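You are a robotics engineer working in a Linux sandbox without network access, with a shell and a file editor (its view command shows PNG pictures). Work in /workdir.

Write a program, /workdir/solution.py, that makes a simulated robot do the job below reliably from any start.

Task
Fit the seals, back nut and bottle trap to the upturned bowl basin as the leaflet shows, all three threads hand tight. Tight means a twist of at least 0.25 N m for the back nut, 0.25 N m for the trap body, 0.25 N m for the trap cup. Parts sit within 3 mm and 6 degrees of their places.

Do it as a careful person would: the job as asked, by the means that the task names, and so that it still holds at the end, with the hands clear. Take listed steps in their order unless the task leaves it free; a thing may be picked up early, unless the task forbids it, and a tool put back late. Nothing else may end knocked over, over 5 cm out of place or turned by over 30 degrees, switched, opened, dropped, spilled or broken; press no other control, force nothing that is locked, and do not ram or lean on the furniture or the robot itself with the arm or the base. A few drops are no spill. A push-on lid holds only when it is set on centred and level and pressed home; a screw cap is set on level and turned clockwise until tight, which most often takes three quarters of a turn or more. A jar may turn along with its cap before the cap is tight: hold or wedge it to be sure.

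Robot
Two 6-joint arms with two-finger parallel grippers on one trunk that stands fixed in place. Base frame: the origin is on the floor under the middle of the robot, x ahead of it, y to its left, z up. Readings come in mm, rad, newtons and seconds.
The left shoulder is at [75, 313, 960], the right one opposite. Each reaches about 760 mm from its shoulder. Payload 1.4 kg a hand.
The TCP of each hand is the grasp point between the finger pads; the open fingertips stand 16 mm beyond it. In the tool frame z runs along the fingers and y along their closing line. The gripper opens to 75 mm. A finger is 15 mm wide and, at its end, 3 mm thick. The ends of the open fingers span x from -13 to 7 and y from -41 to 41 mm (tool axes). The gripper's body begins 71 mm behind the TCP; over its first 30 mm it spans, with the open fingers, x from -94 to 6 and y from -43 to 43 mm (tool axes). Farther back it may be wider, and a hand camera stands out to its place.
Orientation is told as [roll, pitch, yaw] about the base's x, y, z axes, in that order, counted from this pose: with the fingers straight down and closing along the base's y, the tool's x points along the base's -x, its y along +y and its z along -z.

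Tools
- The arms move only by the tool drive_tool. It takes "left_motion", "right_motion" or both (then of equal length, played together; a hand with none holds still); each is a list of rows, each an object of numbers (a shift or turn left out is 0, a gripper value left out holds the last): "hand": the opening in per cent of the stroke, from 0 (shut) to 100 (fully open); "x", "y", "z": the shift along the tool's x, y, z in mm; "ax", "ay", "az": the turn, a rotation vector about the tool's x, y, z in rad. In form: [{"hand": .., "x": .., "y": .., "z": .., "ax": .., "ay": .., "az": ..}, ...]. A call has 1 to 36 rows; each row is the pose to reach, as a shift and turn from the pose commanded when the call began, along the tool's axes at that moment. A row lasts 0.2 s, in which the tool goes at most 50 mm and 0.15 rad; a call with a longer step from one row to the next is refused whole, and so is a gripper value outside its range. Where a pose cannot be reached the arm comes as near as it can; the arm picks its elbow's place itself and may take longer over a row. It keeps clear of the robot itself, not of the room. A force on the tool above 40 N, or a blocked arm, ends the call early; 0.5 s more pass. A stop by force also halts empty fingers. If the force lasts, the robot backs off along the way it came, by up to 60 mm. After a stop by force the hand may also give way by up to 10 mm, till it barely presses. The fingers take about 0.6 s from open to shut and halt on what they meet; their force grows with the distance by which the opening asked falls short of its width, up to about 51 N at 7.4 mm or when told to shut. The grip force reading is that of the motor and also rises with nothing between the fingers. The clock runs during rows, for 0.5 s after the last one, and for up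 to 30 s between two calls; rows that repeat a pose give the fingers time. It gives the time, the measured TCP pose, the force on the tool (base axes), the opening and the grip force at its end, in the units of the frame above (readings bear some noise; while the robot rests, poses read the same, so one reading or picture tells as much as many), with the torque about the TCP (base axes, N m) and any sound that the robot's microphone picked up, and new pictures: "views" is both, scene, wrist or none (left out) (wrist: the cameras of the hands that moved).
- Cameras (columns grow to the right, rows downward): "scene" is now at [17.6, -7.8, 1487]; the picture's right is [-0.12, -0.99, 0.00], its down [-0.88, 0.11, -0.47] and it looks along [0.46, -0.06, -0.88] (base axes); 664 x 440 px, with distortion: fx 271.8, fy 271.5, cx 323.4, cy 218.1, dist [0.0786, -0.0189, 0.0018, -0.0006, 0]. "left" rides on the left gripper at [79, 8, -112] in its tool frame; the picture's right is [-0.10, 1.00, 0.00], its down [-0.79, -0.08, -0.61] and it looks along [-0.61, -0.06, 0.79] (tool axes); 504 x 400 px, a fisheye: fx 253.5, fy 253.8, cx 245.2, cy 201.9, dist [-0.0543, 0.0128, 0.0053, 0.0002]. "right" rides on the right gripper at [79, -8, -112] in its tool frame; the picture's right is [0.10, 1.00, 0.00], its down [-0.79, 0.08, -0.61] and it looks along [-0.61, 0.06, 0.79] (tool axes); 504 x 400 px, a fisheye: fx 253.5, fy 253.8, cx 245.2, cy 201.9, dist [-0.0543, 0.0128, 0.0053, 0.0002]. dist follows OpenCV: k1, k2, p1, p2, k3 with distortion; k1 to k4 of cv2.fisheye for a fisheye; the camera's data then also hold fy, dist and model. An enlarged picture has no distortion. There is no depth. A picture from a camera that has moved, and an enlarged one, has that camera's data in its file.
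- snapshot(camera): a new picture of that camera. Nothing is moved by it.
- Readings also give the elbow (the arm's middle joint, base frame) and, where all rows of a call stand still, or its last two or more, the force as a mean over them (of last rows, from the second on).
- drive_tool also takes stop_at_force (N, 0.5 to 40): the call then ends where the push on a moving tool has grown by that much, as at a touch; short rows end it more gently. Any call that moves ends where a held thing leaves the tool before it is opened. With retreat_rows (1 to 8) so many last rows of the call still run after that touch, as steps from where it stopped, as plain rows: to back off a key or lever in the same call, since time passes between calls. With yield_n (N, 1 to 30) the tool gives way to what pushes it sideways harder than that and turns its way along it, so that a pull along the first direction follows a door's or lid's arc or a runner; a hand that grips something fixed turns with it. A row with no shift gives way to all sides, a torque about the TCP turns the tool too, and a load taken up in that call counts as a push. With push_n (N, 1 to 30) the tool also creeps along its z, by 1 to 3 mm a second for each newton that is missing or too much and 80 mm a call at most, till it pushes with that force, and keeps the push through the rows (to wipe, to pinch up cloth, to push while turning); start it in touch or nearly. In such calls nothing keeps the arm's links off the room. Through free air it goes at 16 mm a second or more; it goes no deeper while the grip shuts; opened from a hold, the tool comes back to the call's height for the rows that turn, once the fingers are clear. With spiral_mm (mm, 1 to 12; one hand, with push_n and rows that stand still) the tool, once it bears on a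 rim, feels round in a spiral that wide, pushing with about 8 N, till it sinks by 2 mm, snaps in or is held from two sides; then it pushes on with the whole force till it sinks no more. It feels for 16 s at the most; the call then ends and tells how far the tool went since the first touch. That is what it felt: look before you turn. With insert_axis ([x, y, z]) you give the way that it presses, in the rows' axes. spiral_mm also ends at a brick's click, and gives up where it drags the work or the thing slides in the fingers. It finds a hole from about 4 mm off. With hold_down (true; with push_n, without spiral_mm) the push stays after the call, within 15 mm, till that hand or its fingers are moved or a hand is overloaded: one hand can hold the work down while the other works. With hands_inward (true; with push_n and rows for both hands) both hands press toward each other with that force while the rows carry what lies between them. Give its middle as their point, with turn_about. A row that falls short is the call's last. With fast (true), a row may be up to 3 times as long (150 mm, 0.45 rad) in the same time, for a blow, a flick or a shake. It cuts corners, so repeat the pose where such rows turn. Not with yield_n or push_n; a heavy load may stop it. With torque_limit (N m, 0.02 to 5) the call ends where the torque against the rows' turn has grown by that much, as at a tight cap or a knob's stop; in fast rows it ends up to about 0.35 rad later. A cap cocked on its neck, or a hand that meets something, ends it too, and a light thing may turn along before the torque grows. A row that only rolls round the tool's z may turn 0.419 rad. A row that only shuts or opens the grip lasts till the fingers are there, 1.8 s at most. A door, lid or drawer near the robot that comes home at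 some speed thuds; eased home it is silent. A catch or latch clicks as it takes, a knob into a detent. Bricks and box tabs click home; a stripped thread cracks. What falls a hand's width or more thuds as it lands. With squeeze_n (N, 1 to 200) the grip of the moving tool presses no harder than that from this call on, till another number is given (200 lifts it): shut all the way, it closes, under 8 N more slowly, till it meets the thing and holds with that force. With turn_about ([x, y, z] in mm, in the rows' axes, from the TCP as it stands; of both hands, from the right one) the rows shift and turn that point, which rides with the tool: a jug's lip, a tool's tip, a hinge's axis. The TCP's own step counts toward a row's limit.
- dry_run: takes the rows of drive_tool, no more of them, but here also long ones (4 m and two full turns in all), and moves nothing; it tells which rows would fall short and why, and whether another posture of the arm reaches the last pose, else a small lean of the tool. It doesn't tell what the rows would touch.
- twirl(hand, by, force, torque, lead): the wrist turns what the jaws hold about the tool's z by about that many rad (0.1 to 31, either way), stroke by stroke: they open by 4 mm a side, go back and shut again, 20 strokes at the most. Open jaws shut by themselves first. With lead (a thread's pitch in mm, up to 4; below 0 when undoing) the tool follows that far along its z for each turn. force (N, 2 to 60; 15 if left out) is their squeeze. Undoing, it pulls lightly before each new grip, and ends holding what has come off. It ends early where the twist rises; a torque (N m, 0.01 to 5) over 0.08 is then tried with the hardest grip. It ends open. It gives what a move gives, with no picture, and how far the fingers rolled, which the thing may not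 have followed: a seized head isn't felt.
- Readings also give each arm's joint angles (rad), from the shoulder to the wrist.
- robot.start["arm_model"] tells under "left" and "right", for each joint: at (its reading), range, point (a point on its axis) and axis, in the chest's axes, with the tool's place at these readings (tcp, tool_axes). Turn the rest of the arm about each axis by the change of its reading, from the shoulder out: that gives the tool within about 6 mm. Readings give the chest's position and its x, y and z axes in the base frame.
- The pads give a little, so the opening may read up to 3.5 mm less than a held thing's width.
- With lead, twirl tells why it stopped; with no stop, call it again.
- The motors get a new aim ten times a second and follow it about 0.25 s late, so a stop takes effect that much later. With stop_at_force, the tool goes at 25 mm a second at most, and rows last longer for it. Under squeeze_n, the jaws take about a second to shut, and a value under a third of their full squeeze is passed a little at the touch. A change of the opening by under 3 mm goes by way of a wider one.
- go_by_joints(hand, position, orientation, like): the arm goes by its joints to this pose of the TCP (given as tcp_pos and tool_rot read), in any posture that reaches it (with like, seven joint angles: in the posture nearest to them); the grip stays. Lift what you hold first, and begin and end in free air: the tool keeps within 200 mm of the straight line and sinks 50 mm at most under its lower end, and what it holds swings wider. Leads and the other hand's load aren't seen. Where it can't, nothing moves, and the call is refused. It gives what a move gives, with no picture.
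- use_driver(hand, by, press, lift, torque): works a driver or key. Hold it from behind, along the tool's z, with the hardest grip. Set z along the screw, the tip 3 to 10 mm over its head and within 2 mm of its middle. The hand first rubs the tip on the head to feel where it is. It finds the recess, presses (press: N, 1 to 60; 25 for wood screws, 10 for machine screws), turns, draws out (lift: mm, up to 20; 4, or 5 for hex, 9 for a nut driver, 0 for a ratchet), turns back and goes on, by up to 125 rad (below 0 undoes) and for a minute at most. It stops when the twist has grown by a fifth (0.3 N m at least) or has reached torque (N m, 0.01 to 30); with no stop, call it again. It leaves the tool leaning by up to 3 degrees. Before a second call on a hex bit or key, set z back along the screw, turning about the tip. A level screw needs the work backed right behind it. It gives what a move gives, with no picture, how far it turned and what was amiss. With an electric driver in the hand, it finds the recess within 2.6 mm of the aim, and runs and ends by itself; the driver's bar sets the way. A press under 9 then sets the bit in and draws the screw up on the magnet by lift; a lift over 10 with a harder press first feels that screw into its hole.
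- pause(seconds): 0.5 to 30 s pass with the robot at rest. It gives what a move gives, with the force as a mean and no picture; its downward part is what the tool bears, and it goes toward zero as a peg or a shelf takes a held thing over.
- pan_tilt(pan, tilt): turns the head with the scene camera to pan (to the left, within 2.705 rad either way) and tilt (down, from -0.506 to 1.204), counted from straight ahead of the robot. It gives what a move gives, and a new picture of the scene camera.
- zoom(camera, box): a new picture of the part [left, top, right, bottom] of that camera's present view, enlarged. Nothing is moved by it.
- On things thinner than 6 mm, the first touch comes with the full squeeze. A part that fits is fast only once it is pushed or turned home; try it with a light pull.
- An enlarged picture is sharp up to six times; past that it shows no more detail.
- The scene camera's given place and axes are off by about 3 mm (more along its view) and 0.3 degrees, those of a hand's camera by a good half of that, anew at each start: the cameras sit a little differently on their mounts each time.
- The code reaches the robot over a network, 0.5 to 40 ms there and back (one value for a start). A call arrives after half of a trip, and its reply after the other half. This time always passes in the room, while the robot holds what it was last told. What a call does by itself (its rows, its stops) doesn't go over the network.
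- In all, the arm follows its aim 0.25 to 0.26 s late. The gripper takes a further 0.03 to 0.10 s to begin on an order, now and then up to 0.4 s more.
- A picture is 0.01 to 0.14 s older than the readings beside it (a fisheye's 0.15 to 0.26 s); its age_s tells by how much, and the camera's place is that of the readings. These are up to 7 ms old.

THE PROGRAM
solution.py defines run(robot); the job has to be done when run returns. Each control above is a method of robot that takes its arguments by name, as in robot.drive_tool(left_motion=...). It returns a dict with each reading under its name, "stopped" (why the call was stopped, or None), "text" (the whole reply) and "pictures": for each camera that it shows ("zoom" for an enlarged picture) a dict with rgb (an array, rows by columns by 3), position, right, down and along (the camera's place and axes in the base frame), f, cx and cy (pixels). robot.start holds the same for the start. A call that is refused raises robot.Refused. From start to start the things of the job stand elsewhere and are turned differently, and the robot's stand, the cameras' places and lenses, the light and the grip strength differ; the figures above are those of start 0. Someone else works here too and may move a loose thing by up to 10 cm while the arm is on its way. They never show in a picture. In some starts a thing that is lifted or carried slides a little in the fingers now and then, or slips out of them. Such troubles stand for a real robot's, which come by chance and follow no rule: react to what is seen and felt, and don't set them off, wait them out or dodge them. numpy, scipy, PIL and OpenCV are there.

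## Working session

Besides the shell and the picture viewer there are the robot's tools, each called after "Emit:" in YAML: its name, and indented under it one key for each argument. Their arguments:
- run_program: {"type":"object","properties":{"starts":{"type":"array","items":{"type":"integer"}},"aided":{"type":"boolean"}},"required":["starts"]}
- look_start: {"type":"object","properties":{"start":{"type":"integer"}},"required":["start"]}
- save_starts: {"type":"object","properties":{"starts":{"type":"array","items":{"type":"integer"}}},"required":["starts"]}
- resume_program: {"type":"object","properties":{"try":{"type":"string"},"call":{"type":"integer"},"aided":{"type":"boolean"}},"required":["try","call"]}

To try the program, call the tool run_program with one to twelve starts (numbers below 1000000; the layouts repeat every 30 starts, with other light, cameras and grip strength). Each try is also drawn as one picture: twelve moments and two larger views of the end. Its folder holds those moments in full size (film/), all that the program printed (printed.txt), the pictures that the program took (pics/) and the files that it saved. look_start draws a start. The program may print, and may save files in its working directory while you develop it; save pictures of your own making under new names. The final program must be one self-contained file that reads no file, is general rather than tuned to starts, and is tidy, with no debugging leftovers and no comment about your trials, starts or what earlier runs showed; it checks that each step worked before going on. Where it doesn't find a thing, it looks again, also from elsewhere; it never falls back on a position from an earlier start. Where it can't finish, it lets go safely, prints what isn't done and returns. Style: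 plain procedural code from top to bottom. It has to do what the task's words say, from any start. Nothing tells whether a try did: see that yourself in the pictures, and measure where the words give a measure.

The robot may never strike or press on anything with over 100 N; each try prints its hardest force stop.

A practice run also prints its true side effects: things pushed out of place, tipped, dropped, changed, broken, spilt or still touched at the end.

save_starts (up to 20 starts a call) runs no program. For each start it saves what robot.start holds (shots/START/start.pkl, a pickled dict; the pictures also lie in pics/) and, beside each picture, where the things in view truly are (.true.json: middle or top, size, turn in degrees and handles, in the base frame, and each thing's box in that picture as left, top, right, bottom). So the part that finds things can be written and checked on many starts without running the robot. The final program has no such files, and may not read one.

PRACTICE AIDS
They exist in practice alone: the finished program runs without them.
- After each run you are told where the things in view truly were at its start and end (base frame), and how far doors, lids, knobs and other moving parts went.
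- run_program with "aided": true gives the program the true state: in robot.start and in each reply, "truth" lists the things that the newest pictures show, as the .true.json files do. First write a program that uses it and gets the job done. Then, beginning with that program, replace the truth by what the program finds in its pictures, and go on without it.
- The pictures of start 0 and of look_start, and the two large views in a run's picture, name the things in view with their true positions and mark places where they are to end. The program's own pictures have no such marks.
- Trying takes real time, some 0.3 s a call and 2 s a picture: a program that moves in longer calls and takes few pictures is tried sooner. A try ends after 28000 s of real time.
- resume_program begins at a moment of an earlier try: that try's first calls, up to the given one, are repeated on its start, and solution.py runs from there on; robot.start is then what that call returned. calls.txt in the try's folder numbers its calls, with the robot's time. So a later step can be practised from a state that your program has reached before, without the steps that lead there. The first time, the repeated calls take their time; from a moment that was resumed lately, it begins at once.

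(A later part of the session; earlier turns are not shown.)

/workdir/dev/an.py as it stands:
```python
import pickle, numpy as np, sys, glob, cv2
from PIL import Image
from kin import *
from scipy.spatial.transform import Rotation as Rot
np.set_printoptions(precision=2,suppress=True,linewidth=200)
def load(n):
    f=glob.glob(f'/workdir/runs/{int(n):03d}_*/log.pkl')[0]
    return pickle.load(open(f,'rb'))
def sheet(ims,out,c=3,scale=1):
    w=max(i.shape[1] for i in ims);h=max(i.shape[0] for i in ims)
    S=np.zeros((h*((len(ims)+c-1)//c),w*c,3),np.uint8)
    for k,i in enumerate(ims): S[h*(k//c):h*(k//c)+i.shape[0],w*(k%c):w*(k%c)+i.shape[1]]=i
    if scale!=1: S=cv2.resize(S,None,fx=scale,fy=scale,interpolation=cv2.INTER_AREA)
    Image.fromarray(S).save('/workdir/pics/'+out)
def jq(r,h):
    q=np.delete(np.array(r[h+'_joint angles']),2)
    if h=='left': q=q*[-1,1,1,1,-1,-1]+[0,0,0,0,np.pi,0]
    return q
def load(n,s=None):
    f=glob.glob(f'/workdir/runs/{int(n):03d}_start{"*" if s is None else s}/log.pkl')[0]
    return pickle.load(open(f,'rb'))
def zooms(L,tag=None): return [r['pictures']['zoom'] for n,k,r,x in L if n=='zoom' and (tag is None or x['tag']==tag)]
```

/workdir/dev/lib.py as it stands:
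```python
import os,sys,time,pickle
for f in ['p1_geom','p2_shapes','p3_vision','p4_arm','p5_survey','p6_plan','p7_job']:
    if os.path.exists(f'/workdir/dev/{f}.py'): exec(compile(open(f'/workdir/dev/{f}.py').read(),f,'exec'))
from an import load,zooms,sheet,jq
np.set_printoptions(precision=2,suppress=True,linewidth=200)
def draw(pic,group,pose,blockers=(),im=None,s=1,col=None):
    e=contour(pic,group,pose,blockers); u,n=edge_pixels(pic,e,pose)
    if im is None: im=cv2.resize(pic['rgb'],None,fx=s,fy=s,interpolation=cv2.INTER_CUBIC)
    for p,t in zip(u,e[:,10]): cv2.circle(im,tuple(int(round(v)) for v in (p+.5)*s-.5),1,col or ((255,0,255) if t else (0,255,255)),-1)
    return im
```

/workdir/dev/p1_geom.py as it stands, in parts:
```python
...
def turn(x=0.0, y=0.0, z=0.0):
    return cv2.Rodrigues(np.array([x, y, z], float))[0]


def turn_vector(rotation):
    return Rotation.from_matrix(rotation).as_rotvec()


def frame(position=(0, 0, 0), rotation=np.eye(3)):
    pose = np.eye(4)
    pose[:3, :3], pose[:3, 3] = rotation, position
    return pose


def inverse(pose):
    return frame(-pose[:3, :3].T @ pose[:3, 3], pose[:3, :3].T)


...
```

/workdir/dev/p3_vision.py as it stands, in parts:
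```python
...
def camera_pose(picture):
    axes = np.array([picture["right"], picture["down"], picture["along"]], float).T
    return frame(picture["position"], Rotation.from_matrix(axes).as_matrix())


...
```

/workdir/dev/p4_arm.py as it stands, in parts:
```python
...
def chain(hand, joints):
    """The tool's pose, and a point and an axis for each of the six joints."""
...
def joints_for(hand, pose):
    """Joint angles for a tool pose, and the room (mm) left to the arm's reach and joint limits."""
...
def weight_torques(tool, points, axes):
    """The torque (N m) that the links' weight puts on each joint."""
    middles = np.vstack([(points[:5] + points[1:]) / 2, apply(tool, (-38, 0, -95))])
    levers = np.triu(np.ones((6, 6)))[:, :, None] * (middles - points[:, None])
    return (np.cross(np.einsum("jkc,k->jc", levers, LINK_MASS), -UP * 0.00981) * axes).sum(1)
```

View /workdir/start0/pics/000_scene.png

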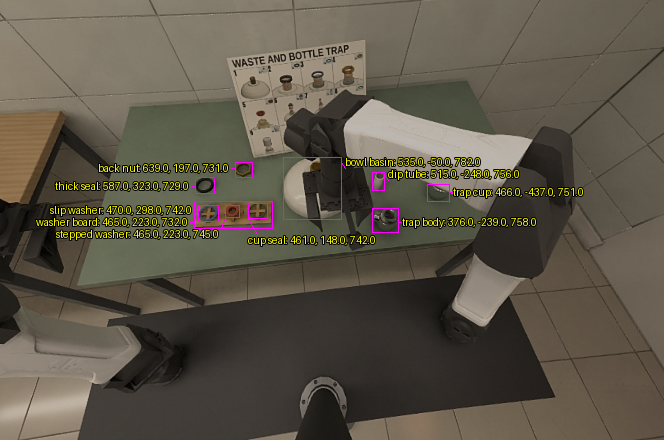

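```bash
cd /workdir; ls pics | head -80; cat dev/cal2.py dev/cal1.py dev/reach.py; cat shots/0/pics/*scene*.true.json | head -c 3000
```

```text
a.png
b.png
leaf.png
parts.png
sheet0.png
sheet1.png
sheet2.png
sheet3.png
sheet4.png
from lib import *
from scipy.optimize import least_squares
O=pickle.load(open('cal_0.pkl','rb'))+pickle.load(open('cal_18.pkl','rb'))
for o in O:
    o['T']=frame(o['pos'],Rotation.from_euler('xyz',o['rot']).as_matrix()@FINGERS_DOWN)
    o['T']=o['T']; q=o['joints']; T,P,A=chain(o['h'],q); o['tau']=weight_torques(T,P,A)
    o['rel']=inverse(o['T'])@o['p']; o['cam']=(inverse(o['T'])@o['cam'])[:3,3]
    o['dir']=np.tanh((joints_for(o['h'],frame(*o['cmd']))[0]-q)/0.004)
print('fk vs read',np.abs([gap(chain(o['h'],o['joints'])[0],o['T']) for o in O]).max(0), np.abs([joints_for(o['h'],o['T'])[0]-o['joints'] for o in O]).max())
print('tau',np.mean([o['tau'] for o in O],0),np.std([o['tau'] for o in O],0))
names=['off']*6+['sag']*6+['play']*6+['dir']*6+['mount']*3+['scale']+['foot']*3+['mrot']*3
sig=dict(off=.04,sag=.03,play=.02,dir=.01,mount=1.5,scale=.02,foot=3,mrot=.003)
def res(x,G):
    out=[]
    for o in G:
        q=o['joints']+x[:6]+x[6:12]*o['tau']+x[12:18]*np.tanh(o['tau']/0.05)+x[18:24]*o['dir']
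        rel=o['rel'].copy(); rel[:3,3]=o['cam']+(rel[:3,3]-o['cam'])*(1+x[27])
        T=frame(x[28:31])@chain(o['h'],q)[0]@frame(x[24:27],turn(*x[31:34]))@rel
        out.append(np.r_[T[:3,3]-o['g'][:3,3],np.degrees(T[:2,2])])
    return np.array(out)
for use in [('off','mount'),('off','mount','scale'),('off','mount','sag','scale'),('off','mount','play','scale'),('off','mount','sag','play','scale'),('off','mount','sag','dir','play','scale')]:
    idx=[i for i,n in enumerate(names) if n in use]; sg=np.array([sig[names[i]] for i in idx]); R=[]; X=[]
    for s in [0,3,7,17,18,20,23,29]:
        for h in ('right','left'):
            G=[o for o in O if o['s']==s and o['h']==h]
            def full(y): x=np.zeros(34); x[idx]=y*sg; return x
            f=lambda y: np.r_[(res(full(y),G)/[.5,.5,.5,.2,.2]).ravel(),y]
            y=np.zeros(len(idx))
            for it in range(3):
                r=f(y); J=np.array([(f(y+e*1e-3)-r)/1e-3 for e in np.eye(len(y))]).T; w=1/np.sqrt(1+(r/3)**2) if it else np.ones(len(r)); y=y-np.linalg.lstsq(J*w[:,None],r*w,rcond=None)[0]
            if h=='right': R.append(res(full(y),G))
            X.append(full(y))
    R=np.vstack(R); X=np.array(X); X[:,:24]/=DEG; X[:,27]*=100
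    print(use,'rms',R.std(0),'mad',1.48*np.median(abs(R),0)); print('   mean',X.mean(0)[idx]); print('   sd  ',X.std(0)[idx])
from lib import *
out=[]
G=[(s,frame(-UP*TAIL_TOP)@p) for s,p in BASIN]
for s in map(int,sys.argv[1:]):
    L=load(7,s); T={}; last=None; prev={}
    for n,k,r,x in L:
        for t in r.get('truth',[]): T[t['name']]=t
        if n=='drive_tool':
            h='left' if 'left_motion' in k else 'right'; last=r; cmd=x['cmd'][h]
        if n=='zoom' and x['tag']=='bowl basin':
            h=k['camera']; pic=r['pictures']['zoom']; g=frame([*T['bowl basin']['centre'][:2],839])
            p,q,F=locate(pic,G,g,22,6*DEG if h!='scene' else .3*DEG)
            if h=='scene': print(s,'scene',gap(g,p)[:3],q); continue
            out.append(dict(s=s,h=h,g=g,p=p,q=q,F=F,joints=jq(last,h),cmd=cmd,pos=last[h+'_tcp_pos'],rot=last[h+'_tool_rot'],cam=camera_pose(pic)))
pickle.dump(out,open(f'cal_{sys.argv[1]}.pkl','wb'))
from kin import *
import json,pickle
def truth(s):
    d={}
    for c in ['scene','left','right']:
        for t in json.load(open(f'../shots/{s}/pics/000_{c}.true.json'))['things']: d[t['name']]=np.array(t['centre'])
    return d
def ok(h,p,az,t,m=8):
    q,marg=ik(h,np.array(p,float),toolR(az,t))
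    return marg>m and (q>LO+0.03).all() and (q<HI-0.03).all()
def mintilt(h,p):
    for t in range(0,90,2):
        for tt in (t,-t):
          if any(ok(h,p,math.radians(a),math.radians(tt)) for a in range(-180,180,10)): return tt
    return 99
if __name__=='__main__':
  B={1:(535,-150),2:(585,-200),9:(535,-200),13:(585,0),19:(535,-150),27:(535,-50)}
  for s in range(30):
    d=truth(s); b=d.get('bowl basin',None); b=B[s] if b is None else b[:2]
    o=f'{s:2d} basin {int(b[0])},{int(b[1]):4d} L850:{mintilt("left",[*b,850]):3d} R850:{mintilt("right",[*b,850]):3d} R990:{mintilt("right",[*b,990]):3d} |'
    for n,z in [('thick seal',740),('slip washer',750),('back nut',740),('stepped washer',750),('cup seal',750),('trap body',760),('dip tube',770),('trap cup',765)]:
        p=[*d[n][:2],z]; o+=f' {n[:2]+n.split()[1][0]} {mintilt("left",p):3d}/{mintilt("right",p):3d}'
    print(o)
{"time_s": 0.0, "things": [{"name": "thick seal", "centre": [587.0, 323.0, 729.0], "size": [57.0, 57.0, 9.0], "yaw": 126.0, "tilt": 0, "foot_top_z": [725.0, 734.0], "box": [195, 177, 214, 193]}, {"name": "slip washer", "centre": [470.0, 298.0, 742.0], "size": [57.0, 57.0, 4.0], "yaw": -93.0, "tilt": 0, "foot_top_z": [740.0, 744.0], "box": [198, 205, 218, 221]}, {"name": "stepped washer", "centre": [465.0, 223.0, 745.0], "size": [41.0, 41.0, 11.0], "yaw": -93.0, "tilt": 0, "foot_top_z": [740.0, 751.0], "box": [225, 205, 239, 217]}, {"name": "dip tube", "centre": [515.0, -248.0, 756.0], "size": [29.0, 29.0, 62.0], "yaw": 88.0, "tilt": 0, "foot_top_z": [725.0, 787.0], "box": [372, 172, 384, 190]}, {"name": "cup seal", "centre": [461.0, 148.0, 742.0], "size": [55.0, 55.0, 4.0], "yaw": -93.0, "tilt": 0, "foot_top_z": [740.0, 744.0], "box": [248, 203, 267, 218]}, {"name": "back nut", "centre": [639.0, 197.0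, 731.0], "size": [51.0, 59.0, 12.0], "yaw": 86.0, "tilt": 0, "foot_top_z": [725.0, 737.0], "box": [235, 162, 252, 177]}, {"name": "trap body", "centre": [376.0, -239.0, 758.0], "size": [55.0, 68.0, 66.0], "yaw": -27.0, "tilt": 0, "foot_top_z": [725.0, 791.0], "box": [372, 208, 398, 232]}, {"name": "trap cup", "centre": [466.0, -437.0, 751.0], "size": [57.0, 57.0, 53.0], "yaw": 5.0, "tilt": 0, "foot_top_z": [725.0, 778.0], "box": [427, 184, 449, 201]}, {"name": "bowl basin", "centre": [535.0, -50.0, 782.0], "size": [236.0, 236.0, 114.0], "yaw": -90.0, "tilt": 0, "foot_top_z": [725.0, 839.0], "box": [283, 157, 341, 219]}, {"name": "washer board", "centre": [465.0, 223.0, 732.0], "size": [234.0, 80.0, 15.0], "yaw": -93.0, "tilt": 0, "foot_top_z": [725.0, 740.0], "box": [194, 201, 272, 228]}]}
```

View /workdir/pics/leaf.png

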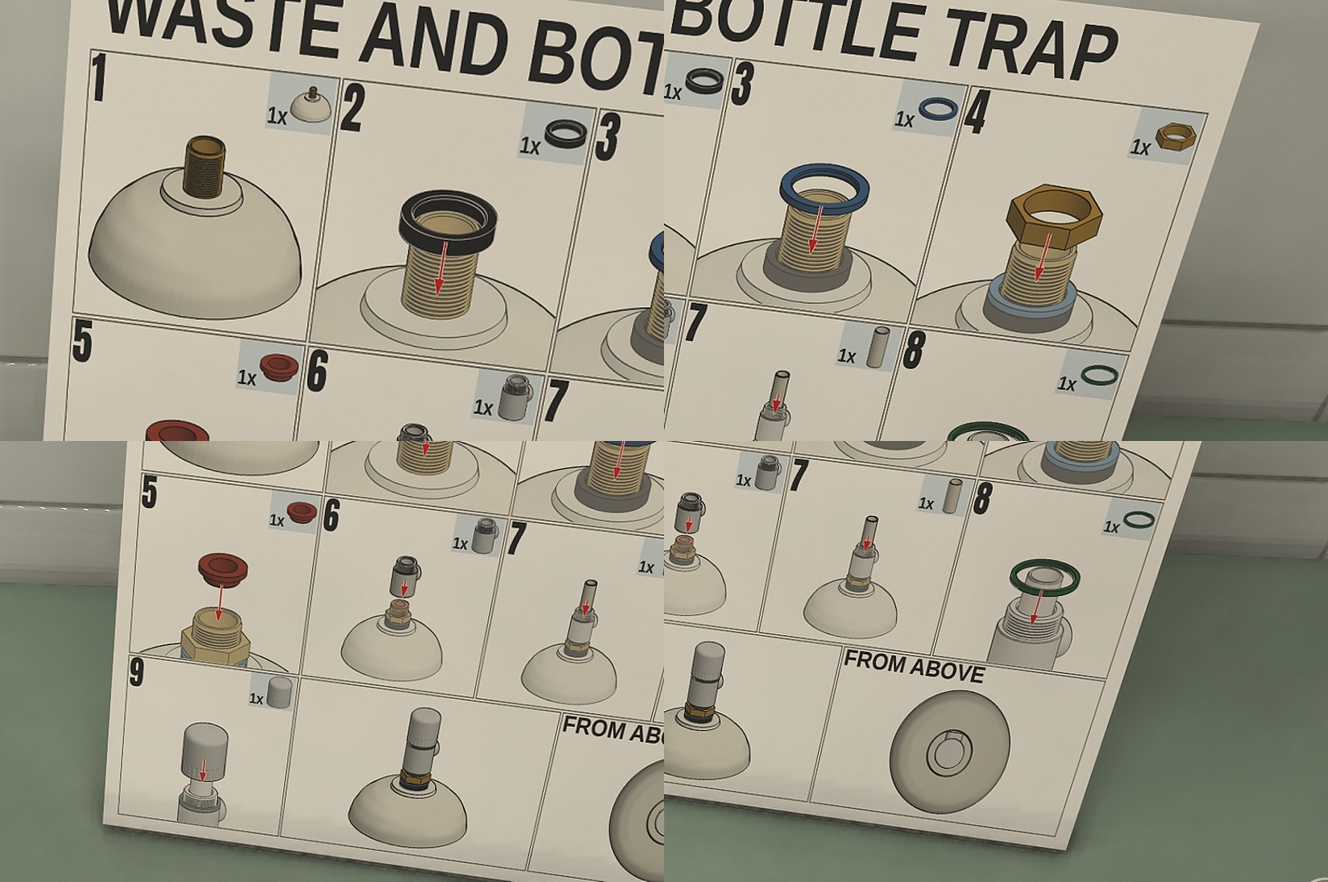

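View /workdir/pics/parts.png

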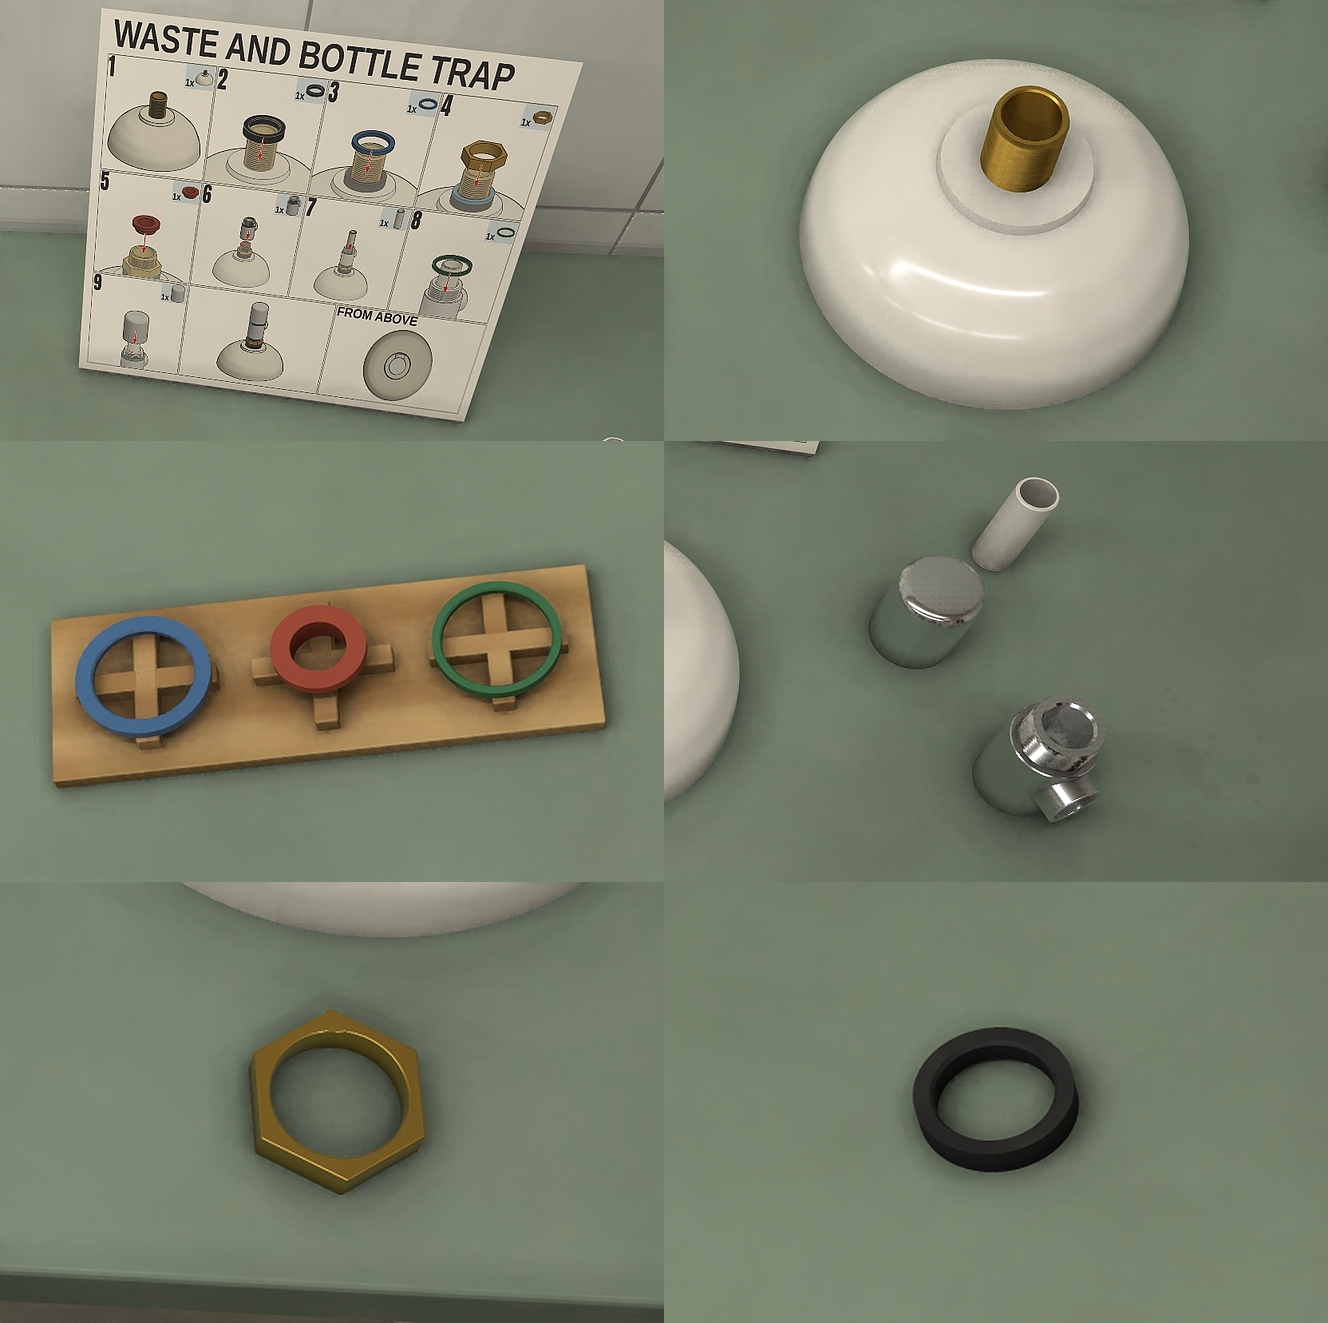

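```bash
cd /workdir/dev; python3 reach.py
```

```text
 0 basin 535, -50 L850:-28 R850: -4 R990:-28 | ths   0/ 99 slw   0/ 68 ban  26/ 99 stw   0/ 44 cus   0/ 28 trb  34/  0 dit  60/  0 trc  99/  0
 1 basin 535,-150 L850: 44 R850:  0 R990:-16 | ths  38/ 99 slw   0/ 46 ban   0/  0 stw   0/ 32 cus   0/ 22 trb  99/  0 dit  99/ 30 trc  99/  0
 2 basin 585,-200 L850: 66 R850: -2 R990:-28 | ths   0/ 58 slw   0/ 34 ban  30/ 34 stw   0/ -4 cus   0/  0 trb  99/  0 dit  99/  0 trc  99/ 58
 3 basin 535,-100 L850: 36 R850:  0 R990:-20 | ths   0/ 40 slw   0/ 52 ban  30/ 50 stw   0/ 36 cus   0/-16 trb  99/ -2 dit  99/  0 trc  58/  0
 4 basin 535,-100 L850: 36 R850:  0 R990:-20 | ths  -8/ 99 slw   0/ 40 ban  28/ 62 stw   0/ 34 cus   0/ 30 trb  99/  0 dit  74/  0 trc  56/  0
 5 basin 535,-100 L850: 36 R850:  0 R990:-20 | ths  28/ 60 slw   0/ 80 ban  38/ 99 stw   0/ 46 cus   0/ 28 trb  99/  0 dit  99/  0 trc  54/  0
 6 basin 585,-150 L850: 54 R850:-12 R990:-30 | ths  32/ 66 slw   0/ 38 ban   0/ 66 stw   0/ 24 cus   0/  0 trb  99/  0 dit  78/  0 trc  99/ 34
 7 basin 535, -50 L850:-28 R850: -4 R990:-28 | ths  32/ 99 slw   0/ 72 ban   0/ 32 stw   0/ 48 cus   0/ 34 trb  82/  0 dit  38/  0 trc  99/  0
 8 basin 585,-100 L850: 46 R850:-16 R990: 36 | ths  46/ 99 slw   0/ 99 ban   0/ 40 stw   0/ 72 cus   0/ 46 trb  99/  0 dit  99/  0 trc  99/-12
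 9 basin 535,-200 L850: 54 R850:  0 R990:-12 | ths   0/-14 slw   0/ 34 ban  28/ 48 stw   0/-14 cus   0/  0 trb  28/  0 dit  99/  0 trc  99/ -2
10 basin 535,-150 L850: 44 R850:  0 R990:-16 | ths   0/ 72 slw   0/-14 ban  40/ 66 stw   0/  0 cus   0/  0 trb  99/  0 dit  99/-18 trc  99/ 26
11 basin 535,-200 L850: 54 R850:  0 R990:-12 | ths   0/ 99 slw   0/ -8 ban  34/ 99 stw   0/  0 cus   0/  0 trb  99/  0 dit  99/  0 trc  99/-12
12 basin 535,-100 L850: 36 R850:  0 R990:-20 | ths   0/  0 slw   0/ 76 ban   0/ 22 stw   0/ 50 cus   0/ 36 trb  99/  0 dit  66/  0 trc  99/  0
13 basin 585,   0 L850: 34 R850: 34 R990: 44 | ths   0/ 99 slw -12/ 99 ban  54/ 99 stw   0/ 99 cus   0/ 58 trb  70/  0 dit  28/  0 trc  99/ 40
14 basin 585,-150 L850: 54 R850:-12 R990:-30 | ths   0/ 99 slw   0/ 58 ban  44/ 99 stw   0/ 40 cus   0/-20 trb  99/  0 dit  99/ 34 trc  99/  0
15 basin 535, -50 L850:-28 R850: -4 R990:-28 | ths  34/ 99 slw   0/ 62 ban   0/ 44 stw   0/ 42 cus   0/ 26 trb  99/  0 dit  56/  0 trc  70/  0
16 basin 535,-100 L850: 36 R850:  0 R990:-20 | ths   0/ 54 slw   0/ 99 ban  46/ 99 stw   0/ 66 cus   0/ 52 trb  68/  0 dit  70/  0 trc -16/  0
17 basin 535, -50 L850:-28 R850: -4 R990:-28 | ths  58/ 99 slw   0/ 99 ban   0/ 68 stw   0/ 50 cus   0/ 32 trb  99/  0 dit  72/  0 trc  99/  0
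18 basin 535,   0 L850:-14 R850:-14 R990: 36 | ths   0/-12 slw   0/ 99 ban -14/ 99 stw   0/ 70 cus   0/ 48 trb  34/  0 dit  40/  0 trc  99/  0
19 basin 535,-150 L850: 44 R850:  0 R990:-16 | ths  36/ 99 slw   0/ 50 ban   0/  0 stw   0/ 34 cus   0/-12 trb  99/  0 dit  99/ 28 trc  99/ 26
20 basin 535, -50 L850:-28 R850: -4 R990:-28 | ths  38/ 99 slw   0/ 56 ban  26/ 99 stw   0/ 40 cus   0/ 28 trb  99/  0 dit  44/  0 trc  70/  0
21 basin 535,-100 L850: 36 R850:  0 R990:-20 | ths  -6/ 68 slw   0/ 60 ban   0/  0 stw   0/ 44 cus   0/ 32 trb  99/  0 dit  99/  0 trc  80/  0
22 basin 535, -50 L850:-28 R850: -4 R990:-28 | ths -12/ 64 slw   0/ 64 ban   0/ 58 stw   0/ 40 cus   0/ 24 trb  50/  0 dit  99/  0 trc  99/  0
23 basin 535,-100 L850: 36 R850:  0 R990:-20 | ths   0/ 68 slw   0/ 44 ban -22/ 99 stw   0/-24 cus   0/  0 trb  68/  0 dit  99/  0 trc  99/-12
24 basin 535,-100 L850: 36 R850:  0 R990:-20 | ths  34/ 54 slw   0/ 46 ban   0/ 42 stw   0/ 34 cus   0/-20 trb  66/  0 dit  99/ 34 trc  99/  0
25 basin 535,-200 L850: 54 R850:  0 R990:-12 | ths   0/  0 slw   0/ 28 ban  36/ 99 stw   0/ -2 cus   0/  0 trb  99/ 22 dit  99/  0 trc  99/  0
26 basin 535,-100 L850: 36 R850:  0 R990:-20 | ths  -2/ 48 slw   0/ 44 ban  -2/  0 stw   0/ 32 cus   0/-16 trb  99/  0 dit  64/  0 trc  99/  0
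27 basin 535, -50 L850:-28 R850: -4 R990:-28 | ths   0/ 99 slw   0/ 66 ban   0/ 54 stw   0/ 44 cus   0/ 26 trb  60/  0 dit  68/  0 trc  99/  0
28 basin 585,   0 L850: 34 R850: 34 R990: 44 | ths  36/ 99 slw   0/ 99 ban   0/  0 stw   0/ 99 cus   0/ 58 trb  62/  0 dit  46/  0 trc  99/ 44
29 basin 520,  25 L850: -2 R850: 24 R990: 36 | ths   0/ 30 slw   0/ 24 ban   0/  0 stw   0/  0 cus   0/  0 trb  99/ 44 dit   0/  0 trc  99/ 36
```

```bash
cd /workdir/dev; cat > cal3.py <<'EOF'
from lib import *
O=pickle.load(open('cal_0.pkl','rb'))+pickle.load(open('cal_18.pkl','rb'))
M={}
for s in [0,3,7,17,18,20,23,29]:
    st=load(7,s)[0][2]
    for h in ('left','right'):
        T=frame(st[h+'_tcp_pos'],Rotation.from_euler('xyz',st[h+'_tool_rot']).as_matrix()@FINGERS_DOWN)
        M[s,h]=inverse(T)@camera_pose(st['pictures'][h])
    if s==0: print({k:v for k,v in st['pictures']['left'].items() if k!='rgb'})
for h in ('left','right'):
    A=np.array([np.r_[M[k][:3,3],turn_vector(M[k][:3,:3])] for k in M if k[1]==h]); np.set_printoptions(precision=4); print(h,A.mean(0),A.std(0))
np.set_printoptions(precision=2)
d=[]
for o in O:
    T=frame(o['pos'],Rotation.from_euler('xyz',o['rot']).as_matrix()@FINGERS_DOWN)
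    d.append(np.r_[o['cam'][:3,3]-(T@M[o['s'],o['h']])[:3,3]])
d=np.array(d); print('camera vs last reading',d.std(0),abs(d).max(0))
L=load(7,0)
z=zooms(L,'bowl basin')[1]; print({k:v for k,v in z.items() if k!='rgb'})
print([r for n,k,r,x in L if n=='zoom'][6].keys(), [r for n,k,r,x in L if n=='zoom'][6]['text'][:600])
EOF
python3 cal3.py
```

```text
{'position': array([ 154.8,  499.9, 1105.3]), 'right': array([0.09, 1.  , 0.01]), 'down': array([ 0.79, -0.08,  0.61]), 'along': array([ 0.6 , -0.05, -0.79]), 'f': 253.5, 'cx': 245.2, 'cy': 201.9, 'fy': 253.8, 'dist': array([-0.05,  0.01,  0.01,  0.  ]), 'model': 'fisheye', 'age_s': 0.202}
left [  79.3877    8.2478 -111.9434   -0.4967   -0.5478    1.6023] [0.5888 0.6408 0.2012 0.0009 0.0008 0.0016]
right [  79.4769   -8.0395 -112.0443   -0.5338   -0.4835    1.416 ] [0.5361 0.4851 0.1604 0.0011 0.0012 0.0015]
camera vs last reading [0.51 0.42 0.47] [2.06 1.63 1.23]
{'position': array([423.4,  39.8, 906.8]), 'right': array([ 0.62,  0.78, -0.07]), 'down': array([0.08, 0.02, 1.  ]), 'along': array([ 0.78, -0.62, -0.05]), 'f': 379.6, 'cx': 231.2, 'cy': 498.1, 'age_s': 0.219}
dict_keys(['stopped', 'text', '1.32 times; it has an f, cx and cy of its own', 'truth', 'pictures']) 1.32 times; it has an f, cx and cy of its own
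```

```bash
cd /workdir/dev; cat > cal3.py <<'EOF'
from lib import *
O=pickle.load(open('cal_0.pkl','rb'))+pickle.load(open('cal_18.pkl','rb'))
for s in [0,3,7,17,18,20,23,29]:
    st=load(7,s)[0][2]
    for h in ('right',):
        G=[o for o in O if o['s']==s and o['h']==h]
        a=np.array([(inverse(frame(o['pos'],Rotation.from_euler('xyz',o['rot']).as_matrix()@FINGERS_DOWN))@o['cam'])[:3,3] for o in G])
        b=np.array([(inverse(chain(h,o['joints'])[0])@o['cam'])[:3,3] for o in G])
        c=np.array([gap(chain(h,o['joints'])[0],frame(o['pos'],Rotation.from_euler('xyz',o['rot']).as_matrix()@FINGERS_DOWN))*[1,1,1,1000,1000,1000] for o in G])
        T=frame(st[h+'_tcp_pos'],Rotation.from_euler('xyz',st[h+'_tool_rot']).as_matrix()@FINGERS_DOWN)
        print(s,h,'tcp',a.mean(0),a.std(0),'joints',b.mean(0),b.std(0),'start',(inverse(T)@camera_pose(st['pictures'][h]))[:3,3],'\n   tcp-fk',c.mean(0),c.std(0))
L=load(7,0)
print([r for n,k,r,x in L if n=='drive_tool'][6]['text'][:1500])
print(L[0][2]['text'][:2500])
EOF
python3 cal3.py
```

```text
0 right tcp [  79.45   -8.28 -112.37] [0.31 0.38 0.27] joints [  79.64   -8.27 -112.44] [0.35 0.32 0.41] start [  79.33   -8.44 -111.98] 
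   tcp-fk [-0.12  0.04 -0.12  0.12  0.33  0.31] [0.31 0.32 0.42 1.03 1.03 1.42]
3 right tcp [  79.65   -7.67 -112.47] [0.22 0.66 0.19] joints [  79.74   -7.8  -112.42] [0.25 0.59 0.27] start [  79.5    -8.13 -112.02] 
   tcp-fk [ 0.07 -0.07 -0.13  0.11  0.07  0.19] [0.16 0.22 0.26 0.76 0.76 0.97]
7 right tcp [  79.32   -8.37 -112.2 ] [0.34 0.3  0.4 ] joints [  79.29   -8.33 -112.23] [0.5  0.33 0.4 ] start [  78.83   -8.67 -112.36] 
   tcp-fk [-0.03  0.05  0.02 -0.02  0.03  0.24] [0.24 0.37 0.43 0.53 0.82 1.01]
17 right tcp [  78.89   -7.29 -111.86] [0.36 0.27 0.32] joints [  78.78   -7.3  -111.91] [0.45 0.32 0.39] start [  78.58   -7.28 -111.93] 
   tcp-fk [-0.01  0.01  0.16  0.58 -0.11  0.01] [0.28 0.38 0.47 0.99 1.11 1.3 ]
18 right tcp [  79.85   -7.38 -112.71] [0.28 0.58 0.17] joints [  79.71   -7.35 -112.71] [0.49 0.65 0.33] start [  80.27   -7.79 -111.78] 
   tcp-fk [-0.04  0.04  0.11 -0.14 -0.28  0.23] [0.29 0.38 0.4  0.99 0.99 0.91]
20 right tcp [  79.49   -7.88 -112.51] [0.25 0.42 0.28] joints [  79.41   -8.01 -112.44] [0.39 0.46 0.39] start [  79.44   -8.58 -112.16] 
   tcp-fk [ 0.14 -0.09  0.02 -0.1  -0.41 -0.15] [0.24 0.36 0.47 1.01 1.08 0.61]
23 right tcp [  79.62   -7.32 -112.4 ] [0.35 0.58 0.31] joints [  79.65   -7.31 -112.39] [0.39 0.62 0.36] start [  79.92   -7.42 -112.11] 
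   tcp-fk [-0.08 -0.1  -0.08 -0.07  0.32 -0.24] [0.2  0.23 0.3  1.06 1.05 0.89]
29 right tcp [  79.79   -7.22 -112.56] [0.18 0.44 0.21] joints [  79.91   -7.07 -112.47] [0.34 0.4  0.28] start [  79.94   -8.01 -112.02] 
   tcp-fk [-0.15  0.08 -0.21  0.15  0.78  0.08] [0.27 0.37 0.43 0.82 0.88 0.96]
t: 16.4
left_tcp_pos: [227.0, 497.5, 989.7]
left_tool_rot: [0.007, 0.009, 0.508]
left_force: [-1.8, -3.2, -1.1]
left_mean force: [-2.35, -2.9, -2.01]
left_ft_torque: [0.01, 0.06, -0.07]
left_gripper_width: 75.3
left_finger_force: 0.1
left_joint angles: [-0.812, 0.112, 0.0, 1.67, 1.365, 1.58, -0.304]
left_elbow: [94.0, 337.1, 1224.2]
right_tcp_pos: [535.7, -55.2, 881.4]
right_tool_rot: [-0.026, -0.873, -0.021]
right_force: [5.2, 5.3, -1.3]
right_mean force: [6.14, 4.08, -0.81]
right_ft_torque: [-0.02, 0.02, -0.08]
right_gripper_width: 75.1
right_finger_force: 0.1
right_joint angles: [0.588, 0.607, 0.0, 1.616, 0.155, 2.051, 0.428]
right_elbow: [202.7, -203.7, 1176.8]
right joints allow a turn about the tool's z of: [1.571, -2.443]
chest position: [-0.0, -0.0, 960.0]
chest axes: [[1.0, 0.0, 0.0], [0.0, 1.0, 0.0], [0.0, 0.0, 1.0]]
head pan, tilt: [-0.099, 1.0]
t: 0.0
left_tcp_pos: [234.1, 493.9, 993.0]
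left_tool_rot: [0.01, 0.005, 0.007]
left_force: [0.5, 0.2, 0.1]
left_ft_torque: [0.03, 0.0, -0.01]
left_gripper_width: 75.3
left_finger_force: 0.1
left_joint angles: [-0.721, 0.073, 0.0, 1.7, 1.367, 1.581, -0.714]
left_elbow: [92.0, 326.5, 1222.3]
right_tcp_pos: [265.8, -69.1, 977.3]
right_tool_rot: [0.0, -0.011, 0.007]
right_force: [0.4, -0.5, 0.2]
right_ft_torque: [0.0, 0.03, -0.01]
right_gripper_width: 75.1
right_finger_force: 0.0
right_joint angles: [0.75, 0.253, 0.0, 1.548, 1.332, 1.578, 0.742]
right_elbow: [123.4, -239.4, 1216.7]
chest position: [-0.0, -0.0, 960.0]
chest axes: [[1.0, -0.0004, 0.0], [0.0004, 1.0, 0.0], [0.0, 0.0, 1.0]]
head pan, tilt: [-0.122, 1.086]
```

```bash
cd /workdir/dev; cat > cal3.py <<'EOF'
from lib import *
O=pickle.load(open('cal_0.pkl','rb'))+pickle.load(open('cal_18.pkl','rb'))
MN={'left':frame([79.5,8,-112.2],turn(-0.4967,-0.5478,1.6023)),'right':frame([79.5,-8,-112.2],turn(-0.5338,-0.4835,1.416))}
dd=[]
for o in O:
    T=frame(o['pos'],Rotation.from_euler('xyz',o['rot']).as_matrix()@FINGERS_DOWN)
    Tc=o['cam']@inverse(MN[o['h']])
    q=joints_for(o['h'],Tc)[0]; dd.append(np.degrees(q-joints_for(o['h'],T)[0])*np.sign(joints_for(o['h'],frame(*o['cmd']))[0]-q))
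    o['joints']=q; T,P,A=chain(o['h'],q); o['tau']=weight_torques(T,P,A)
    o['rel']=inverse(T)@o['p']; o['camp']=(inverse(T)@o['cam'])[:3,3]
    o['dir']=np.tanh((joints_for(o['h'],frame(*o['cmd']))[0]-q)/0.004)
print('creep',np.mean(dd,0),np.std(dd,0))
names=['off']*6+['sag']*6+['play']*6+['dir']*6+['mount']*3+['scale']+['foot']*3+['mrot']*3+['sin']*6+['cos']*6+['gain']*6
sig=dict(off=.04,sag=.03,play=.02,dir=.01,mount=1.5,scale=.02,foot=3,mrot=.003,sin=.01,cos=.01,gain=.01)
def res(x,G):
    out=[]
    for o in G:
        q=o['joints']; q=q+x[:6]+x[6:12]*o['tau']+x[12:18]*np.tanh(o['tau']/0.05)+x[18:24]*o['dir']+x[34:40]*np.sin(2*q)+x[40:46]*np.cos(2*q)+x[46:52]*(q-[0,.7,1.5,0,1.57,0])
        rel=o['rel'].copy(); rel[:3,3]=o['camp']+(rel[:3,3]-o['camp'])*(1+x[27])
        T=frame(x[28:31])@chain(o['h'],q)[0]@frame(x[24:27],turn(*x[31:34]))@rel
        out.append(np.r_[T[:3,3]-o['g'][:3,3],np.degrees(T[:2,2])])
    return np.array(out)
b=('off','mount')
for use in [b,b+('sag',),b+('play',),b+('dir',),b+('gain',),b+('sag','dir'),b+('play','dir'),b+('sag','play','dir'),b+('sag','play','dir','scale'),b+('sag','play','dir','gain')]:
    idx=[i for i,n in enumerate(names) if n in use]; sg=np.array([sig[names[i]] for i in idx]); R=[]; X=[]; LOO=[]
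    for s in [0,3,7,17,18,20,23,29]:
        for h in ('right',):
            G=[o for o in O if o['s']==s and o['h']==h and o['q']>.5]
            def full(y): x=np.zeros(52); x[idx]=y*sg; return x
            W=np.array([.6,.6,.6,.25,.25])
            f=lambda y: np.r_[(res(full(y),G)/W).ravel(),y]
            y=np.zeros(len(idx))
            for it in range(3):
                r=f(y); J=np.array([(f(y+e*1e-3)-r)/1e-3 for e in np.eye(len(y))]).T; w=1/np.sqrt(1+(r/3)**2) if it else np.ones(len(r)); y=y-np.linalg.lstsq(J*w[:,None],r*w,rcond=None)[0]
            r=f(y)
            for k in range(len(G)):
                ww=w.copy(); ww[5*k:5*k+5]=0; dy=-np.linalg.lstsq(J*ww[:,None],r*ww,rcond=None)[0]; LOO.append((r+J@dy)[5*k:5*k+5]*W)
            R.append(res(full(y),G)); X.append(full(y))
    R=np.vstack(R); X=np.array(X); X[:,:24]/=DEG; X[:,27]*=100; X[:,34:]/=DEG; LOO=np.array(LOO)
    print(use,'mad',1.48*np.median(abs(R),0),'LOO',1.48*np.median(abs(LOO),0))
    if len(use)>3: print('   mean',X.mean(0)[idx]); print('   sd  ',X.std(0)[idx])
EOF
python3 cal3.py
```

```text
creep [-0.01 -0.04 -0.15 -0.04 -0.   -0.01] [0.07 0.25 0.43 0.26 0.09 0.11]
('off', 'mount') mad [1.68 1.22 1.62 0.46 0.3 ] LOO [1.99 1.44 1.85 0.55 0.32]
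('off', 'mount', 'sag') mad [1.31 1.05 1.09 0.39 0.26] LOO [1.84 1.31 1.46 0.48 0.33]
('off', 'mount', 'play') mad [1.6  1.09 1.63 0.47 0.28] LOO [1.98 1.3  1.83 0.54 0.35]
('off', 'mount', 'dir') mad [0.94 0.51 0.88 0.29 0.23] LOO [1.47 0.67 1.24 0.35 0.29]
('off', 'mount', 'gain') mad [1.35 0.99 1.05 0.33 0.22] LOO [1.9  1.19 1.34 0.44 0.29]
('off', 'mount', 'sag', 'dir') mad [0.85 0.46 0.6  0.24 0.2 ] LOO [1.47 0.65 0.98 0.33 0.28]
   mean [-0.09  1.76  3.82  0.63  0.64  0.46  0.   -0.09 -0.88  0.85  0.44  0.02 -0.23 -0.06  0.02 -0.3  -0.19 -0.24  0.07  0.75 -1.5 ]
   sd   [0.92 2.62 1.43 1.6  1.28 1.27 0.   0.13 0.53 1.26 0.71 0.02 0.05 0.05 0.08 0.11 0.11 0.15 1.45 0.86 0.8 ]
('off', 'mount', 'play', 'dir') mad [0.95 0.5  0.88 0.32 0.2 ] LOO [1.53 0.75 1.23 0.37 0.27]
   mean [-0.11  0.69 -0.75  0.97  0.52  0.28  0.    0.16 -0.16  0.18  0.1   0.12 -0.24 -0.06  0.08 -0.29 -0.2  -0.26 -0.54  0.63 -2.07]
   sd   [0.91 1.2  1.49 1.93 1.21 1.16 0.   0.28 0.33 0.4  0.06 0.14 0.04 0.06 0.1  0.07 0.09 0.15 2.04 0.87 0.88]
('off', 'mount', 'sag', 'play', 'dir') mad [0.89 0.42 0.57 0.25 0.18] LOO [1.37 0.69 0.98 0.33 0.24]
   mean [-0.09  1.49  3.32  0.51  0.63  0.46  0.   -0.09 -0.9   0.86  0.28  0.02  0.    0.28  0.66  0.11  0.03  0.14 -0.24 -0.06  0.02 -0.29 -0.2  -0.24  0.04  0.75 -1.53]
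   sd   [0.92 2.2  1.23 1.29 1.28 1.27 0.   0.13 0.53 1.28 1.02 0.02 0.   0.39 0.2  0.3  0.12 0.16 0.05 0.06 0.08 0.11 0.11 0.15 1.54 0.87 0.84]
('off', 'mount', 'sag', 'play', 'dir', 'scale') mad [0.89 0.42 0.58 0.24 0.18] LOO [1.34 0.69 0.94 0.32 0.25]
   mean [-0.09  1.6   3.19  0.46  0.63  0.48 -0.   -0.09 -0.87  0.8   0.18  0.02  0.    0.3   0.65  0.1   0.03  0.14 -0.24 -0.05  0.02 -0.3  -0.19 -0.22 -0.83  0.83 -0.33 -1.2 ]
   sd   [0.89 2.22 1.23 1.28 1.26 1.28 0.   0.13 0.5  1.26 1.02 0.02 0.   0.39 0.21 0.3  0.12 0.16 0.05 0.05 0.08 0.11 0.1  0.15 1.48 0.85 0.56 0.86]
('off', 'mount', 'sag', 'play', 'dir', 'gain') mad [0.85 0.39 0.63 0.22 0.18] LOO [1.37 0.71 0.98 0.32 0.25]
   mean [-0.14  0.72  2.58  1.03  0.63  0.47 -0.   -0.01 -0.75  0.34  0.19  0.02 -0.    0.16  0.56  0.23  0.05  0.15 -0.23 -0.06  0.02 -0.27 -0.19 -0.21  0.49  0.74 -0.73  0.1   0.09  0.27 -0.3  -0.12 -0.26]
   sd   [0.93 1.35 0.91 1.43 1.28 1.23 0.   0.12 0.45 1.28 0.58 0.02 0.   0.3  0.15 0.32 0.14 0.19 0.05 0.05 0.07 0.11 0.1  0.14 1.13 0.9  0.44 0.33 0.2  0.47 0.35 0.19 0.31]
```

```bash
cd /workdir/dev; sed -i "s/    o\['joints'\]=q; T,P,A/    q=o['joints']; T,P,A/; s/o\['rel'\]=inverse(T)@o\['p'\]; o\['camp'\]=(inverse(T)@o\['cam'\])\[:3,3\]/o['rel']=MN[o['h']]@inverse(o['cam'])@o['p']; o['camp']=MN[o['h']][:3,3]/" cal3.py; python3 cal3.py
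```

```text
creep [-0.01 -0.04 -0.15 -0.04 -0.   -0.01] [0.07 0.25 0.43 0.26 0.09 0.11]
('off', 'mount') mad [1.58 1.14 1.66 0.46 0.27] LOO [1.93 1.35 1.86 0.57 0.3 ]
('off', 'mount', 'sag') mad [1.22 1.   1.16 0.39 0.28] LOO [1.66 1.25 1.45 0.45 0.32]
('off', 'mount', 'play') mad [1.53 1.04 1.6  0.48 0.28] LOO [1.9  1.27 1.81 0.54 0.32]
('off', 'mount', 'dir') mad [1.02 0.61 0.88 0.3  0.21] LOO [1.51 0.91 1.28 0.36 0.26]
('off', 'mount', 'gain') mad [1.49 1.06 1.19 0.37 0.21] LOO [1.94 1.33 1.56 0.49 0.27]
('off', 'mount', 'sag', 'dir') mad [0.84 0.62 0.62 0.27 0.21] LOO [1.43 0.79 1.07 0.34 0.25]
   mean [-0.06  1.51  3.89  0.6   0.62  0.36 -0.   -0.08 -0.84  0.7   0.48  0.01 -0.2  -0.07  0.01 -0.28 -0.16 -0.23 -0.3   0.83 -1.47]
   sd   [0.84 2.39 1.19 1.74 1.22 1.28 0.   0.13 0.43 1.12 0.71 0.02 0.05 0.06 0.06 0.12 0.12 0.15 1.24 0.79 0.82]
('off', 'mount', 'play', 'dir') mad [1.04 0.6  0.93 0.31 0.19] LOO [1.55 0.89 1.23 0.38 0.23]
   mean [-0.08  0.58 -0.57  0.89  0.52  0.21  0.    0.13 -0.12  0.16  0.09  0.12 -0.21 -0.09  0.03 -0.3  -0.18 -0.25 -0.75  0.69 -1.99]
   sd   [0.83 1.17 1.52 1.97 1.17 1.2  0.   0.27 0.34 0.41 0.07 0.13 0.04 0.05 0.07 0.06 0.1  0.19 1.65 0.85 0.81]
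('off', 'mount', 'sag', 'play', 'dir') mad [0.82 0.58 0.6  0.26 0.19] LOO [1.5  0.87 1.01 0.36 0.24]
   mean [-0.07  1.27  3.34  0.49  0.6   0.36 -0.   -0.08 -0.86  0.72  0.38  0.02 -0.    0.25  0.68  0.1   0.02  0.14 -0.2  -0.07  0.01 -0.28 -0.18 -0.23 -0.28  0.83 -1.48]
   sd   [0.84 1.98 0.98 1.39 1.2  1.29 0.   0.13 0.42 1.15 1.12 0.02 0.   0.38 0.15 0.33 0.15 0.16 0.04 0.06 0.06 0.11 0.12 0.16 1.33 0.8  0.88]
('off', 'mount', 'sag', 'play', 'dir', 'scale') mad [0.77 0.58 0.59 0.27 0.19] LOO [1.48 0.84 1.06 0.35 0.25]
   mean [-0.06  1.37  3.23  0.44  0.61  0.37 -0.   -0.08 -0.84  0.66  0.29  0.01 -0.    0.27  0.66  0.09  0.01  0.13 -0.2  -0.06  0.   -0.29 -0.17 -0.22 -1.06  0.91 -0.39 -1.09]
   sd   [0.81 1.98 1.07 1.39 1.19 1.3  0.   0.13 0.39 1.14 1.09 0.02 0.   0.37 0.16 0.33 0.16 0.17 0.04 0.06 0.06 0.12 0.12 0.16 1.18 0.79 0.62 0.79]
('off', 'mount', 'sag', 'play', 'dir', 'gain') mad [0.82 0.52 0.6  0.23 0.16] LOO [1.41 0.78 1.08 0.32 0.24]
   mean [-0.13  0.71  2.79  0.97  0.61  0.39  0.   -0.03 -0.74  0.25  0.18  0.02  0.    0.15  0.6   0.21  0.03  0.14 -0.2  -0.07  0.01 -0.26 -0.17 -0.2   0.12  0.81 -0.67  0.15  0.11  0.19 -0.31 -0.15 -0.23]
   sd   [0.83 1.49 0.77 1.42 1.22 1.27 0.   0.15 0.37 1.26 0.68 0.02 0.   0.33 0.11 0.32 0.17 0.19 0.04 0.06 0.03 0.1  0.12 0.17 1.01 0.76 0.49 0.34 0.21 0.42 0.36 0.19 0.3 ]
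```

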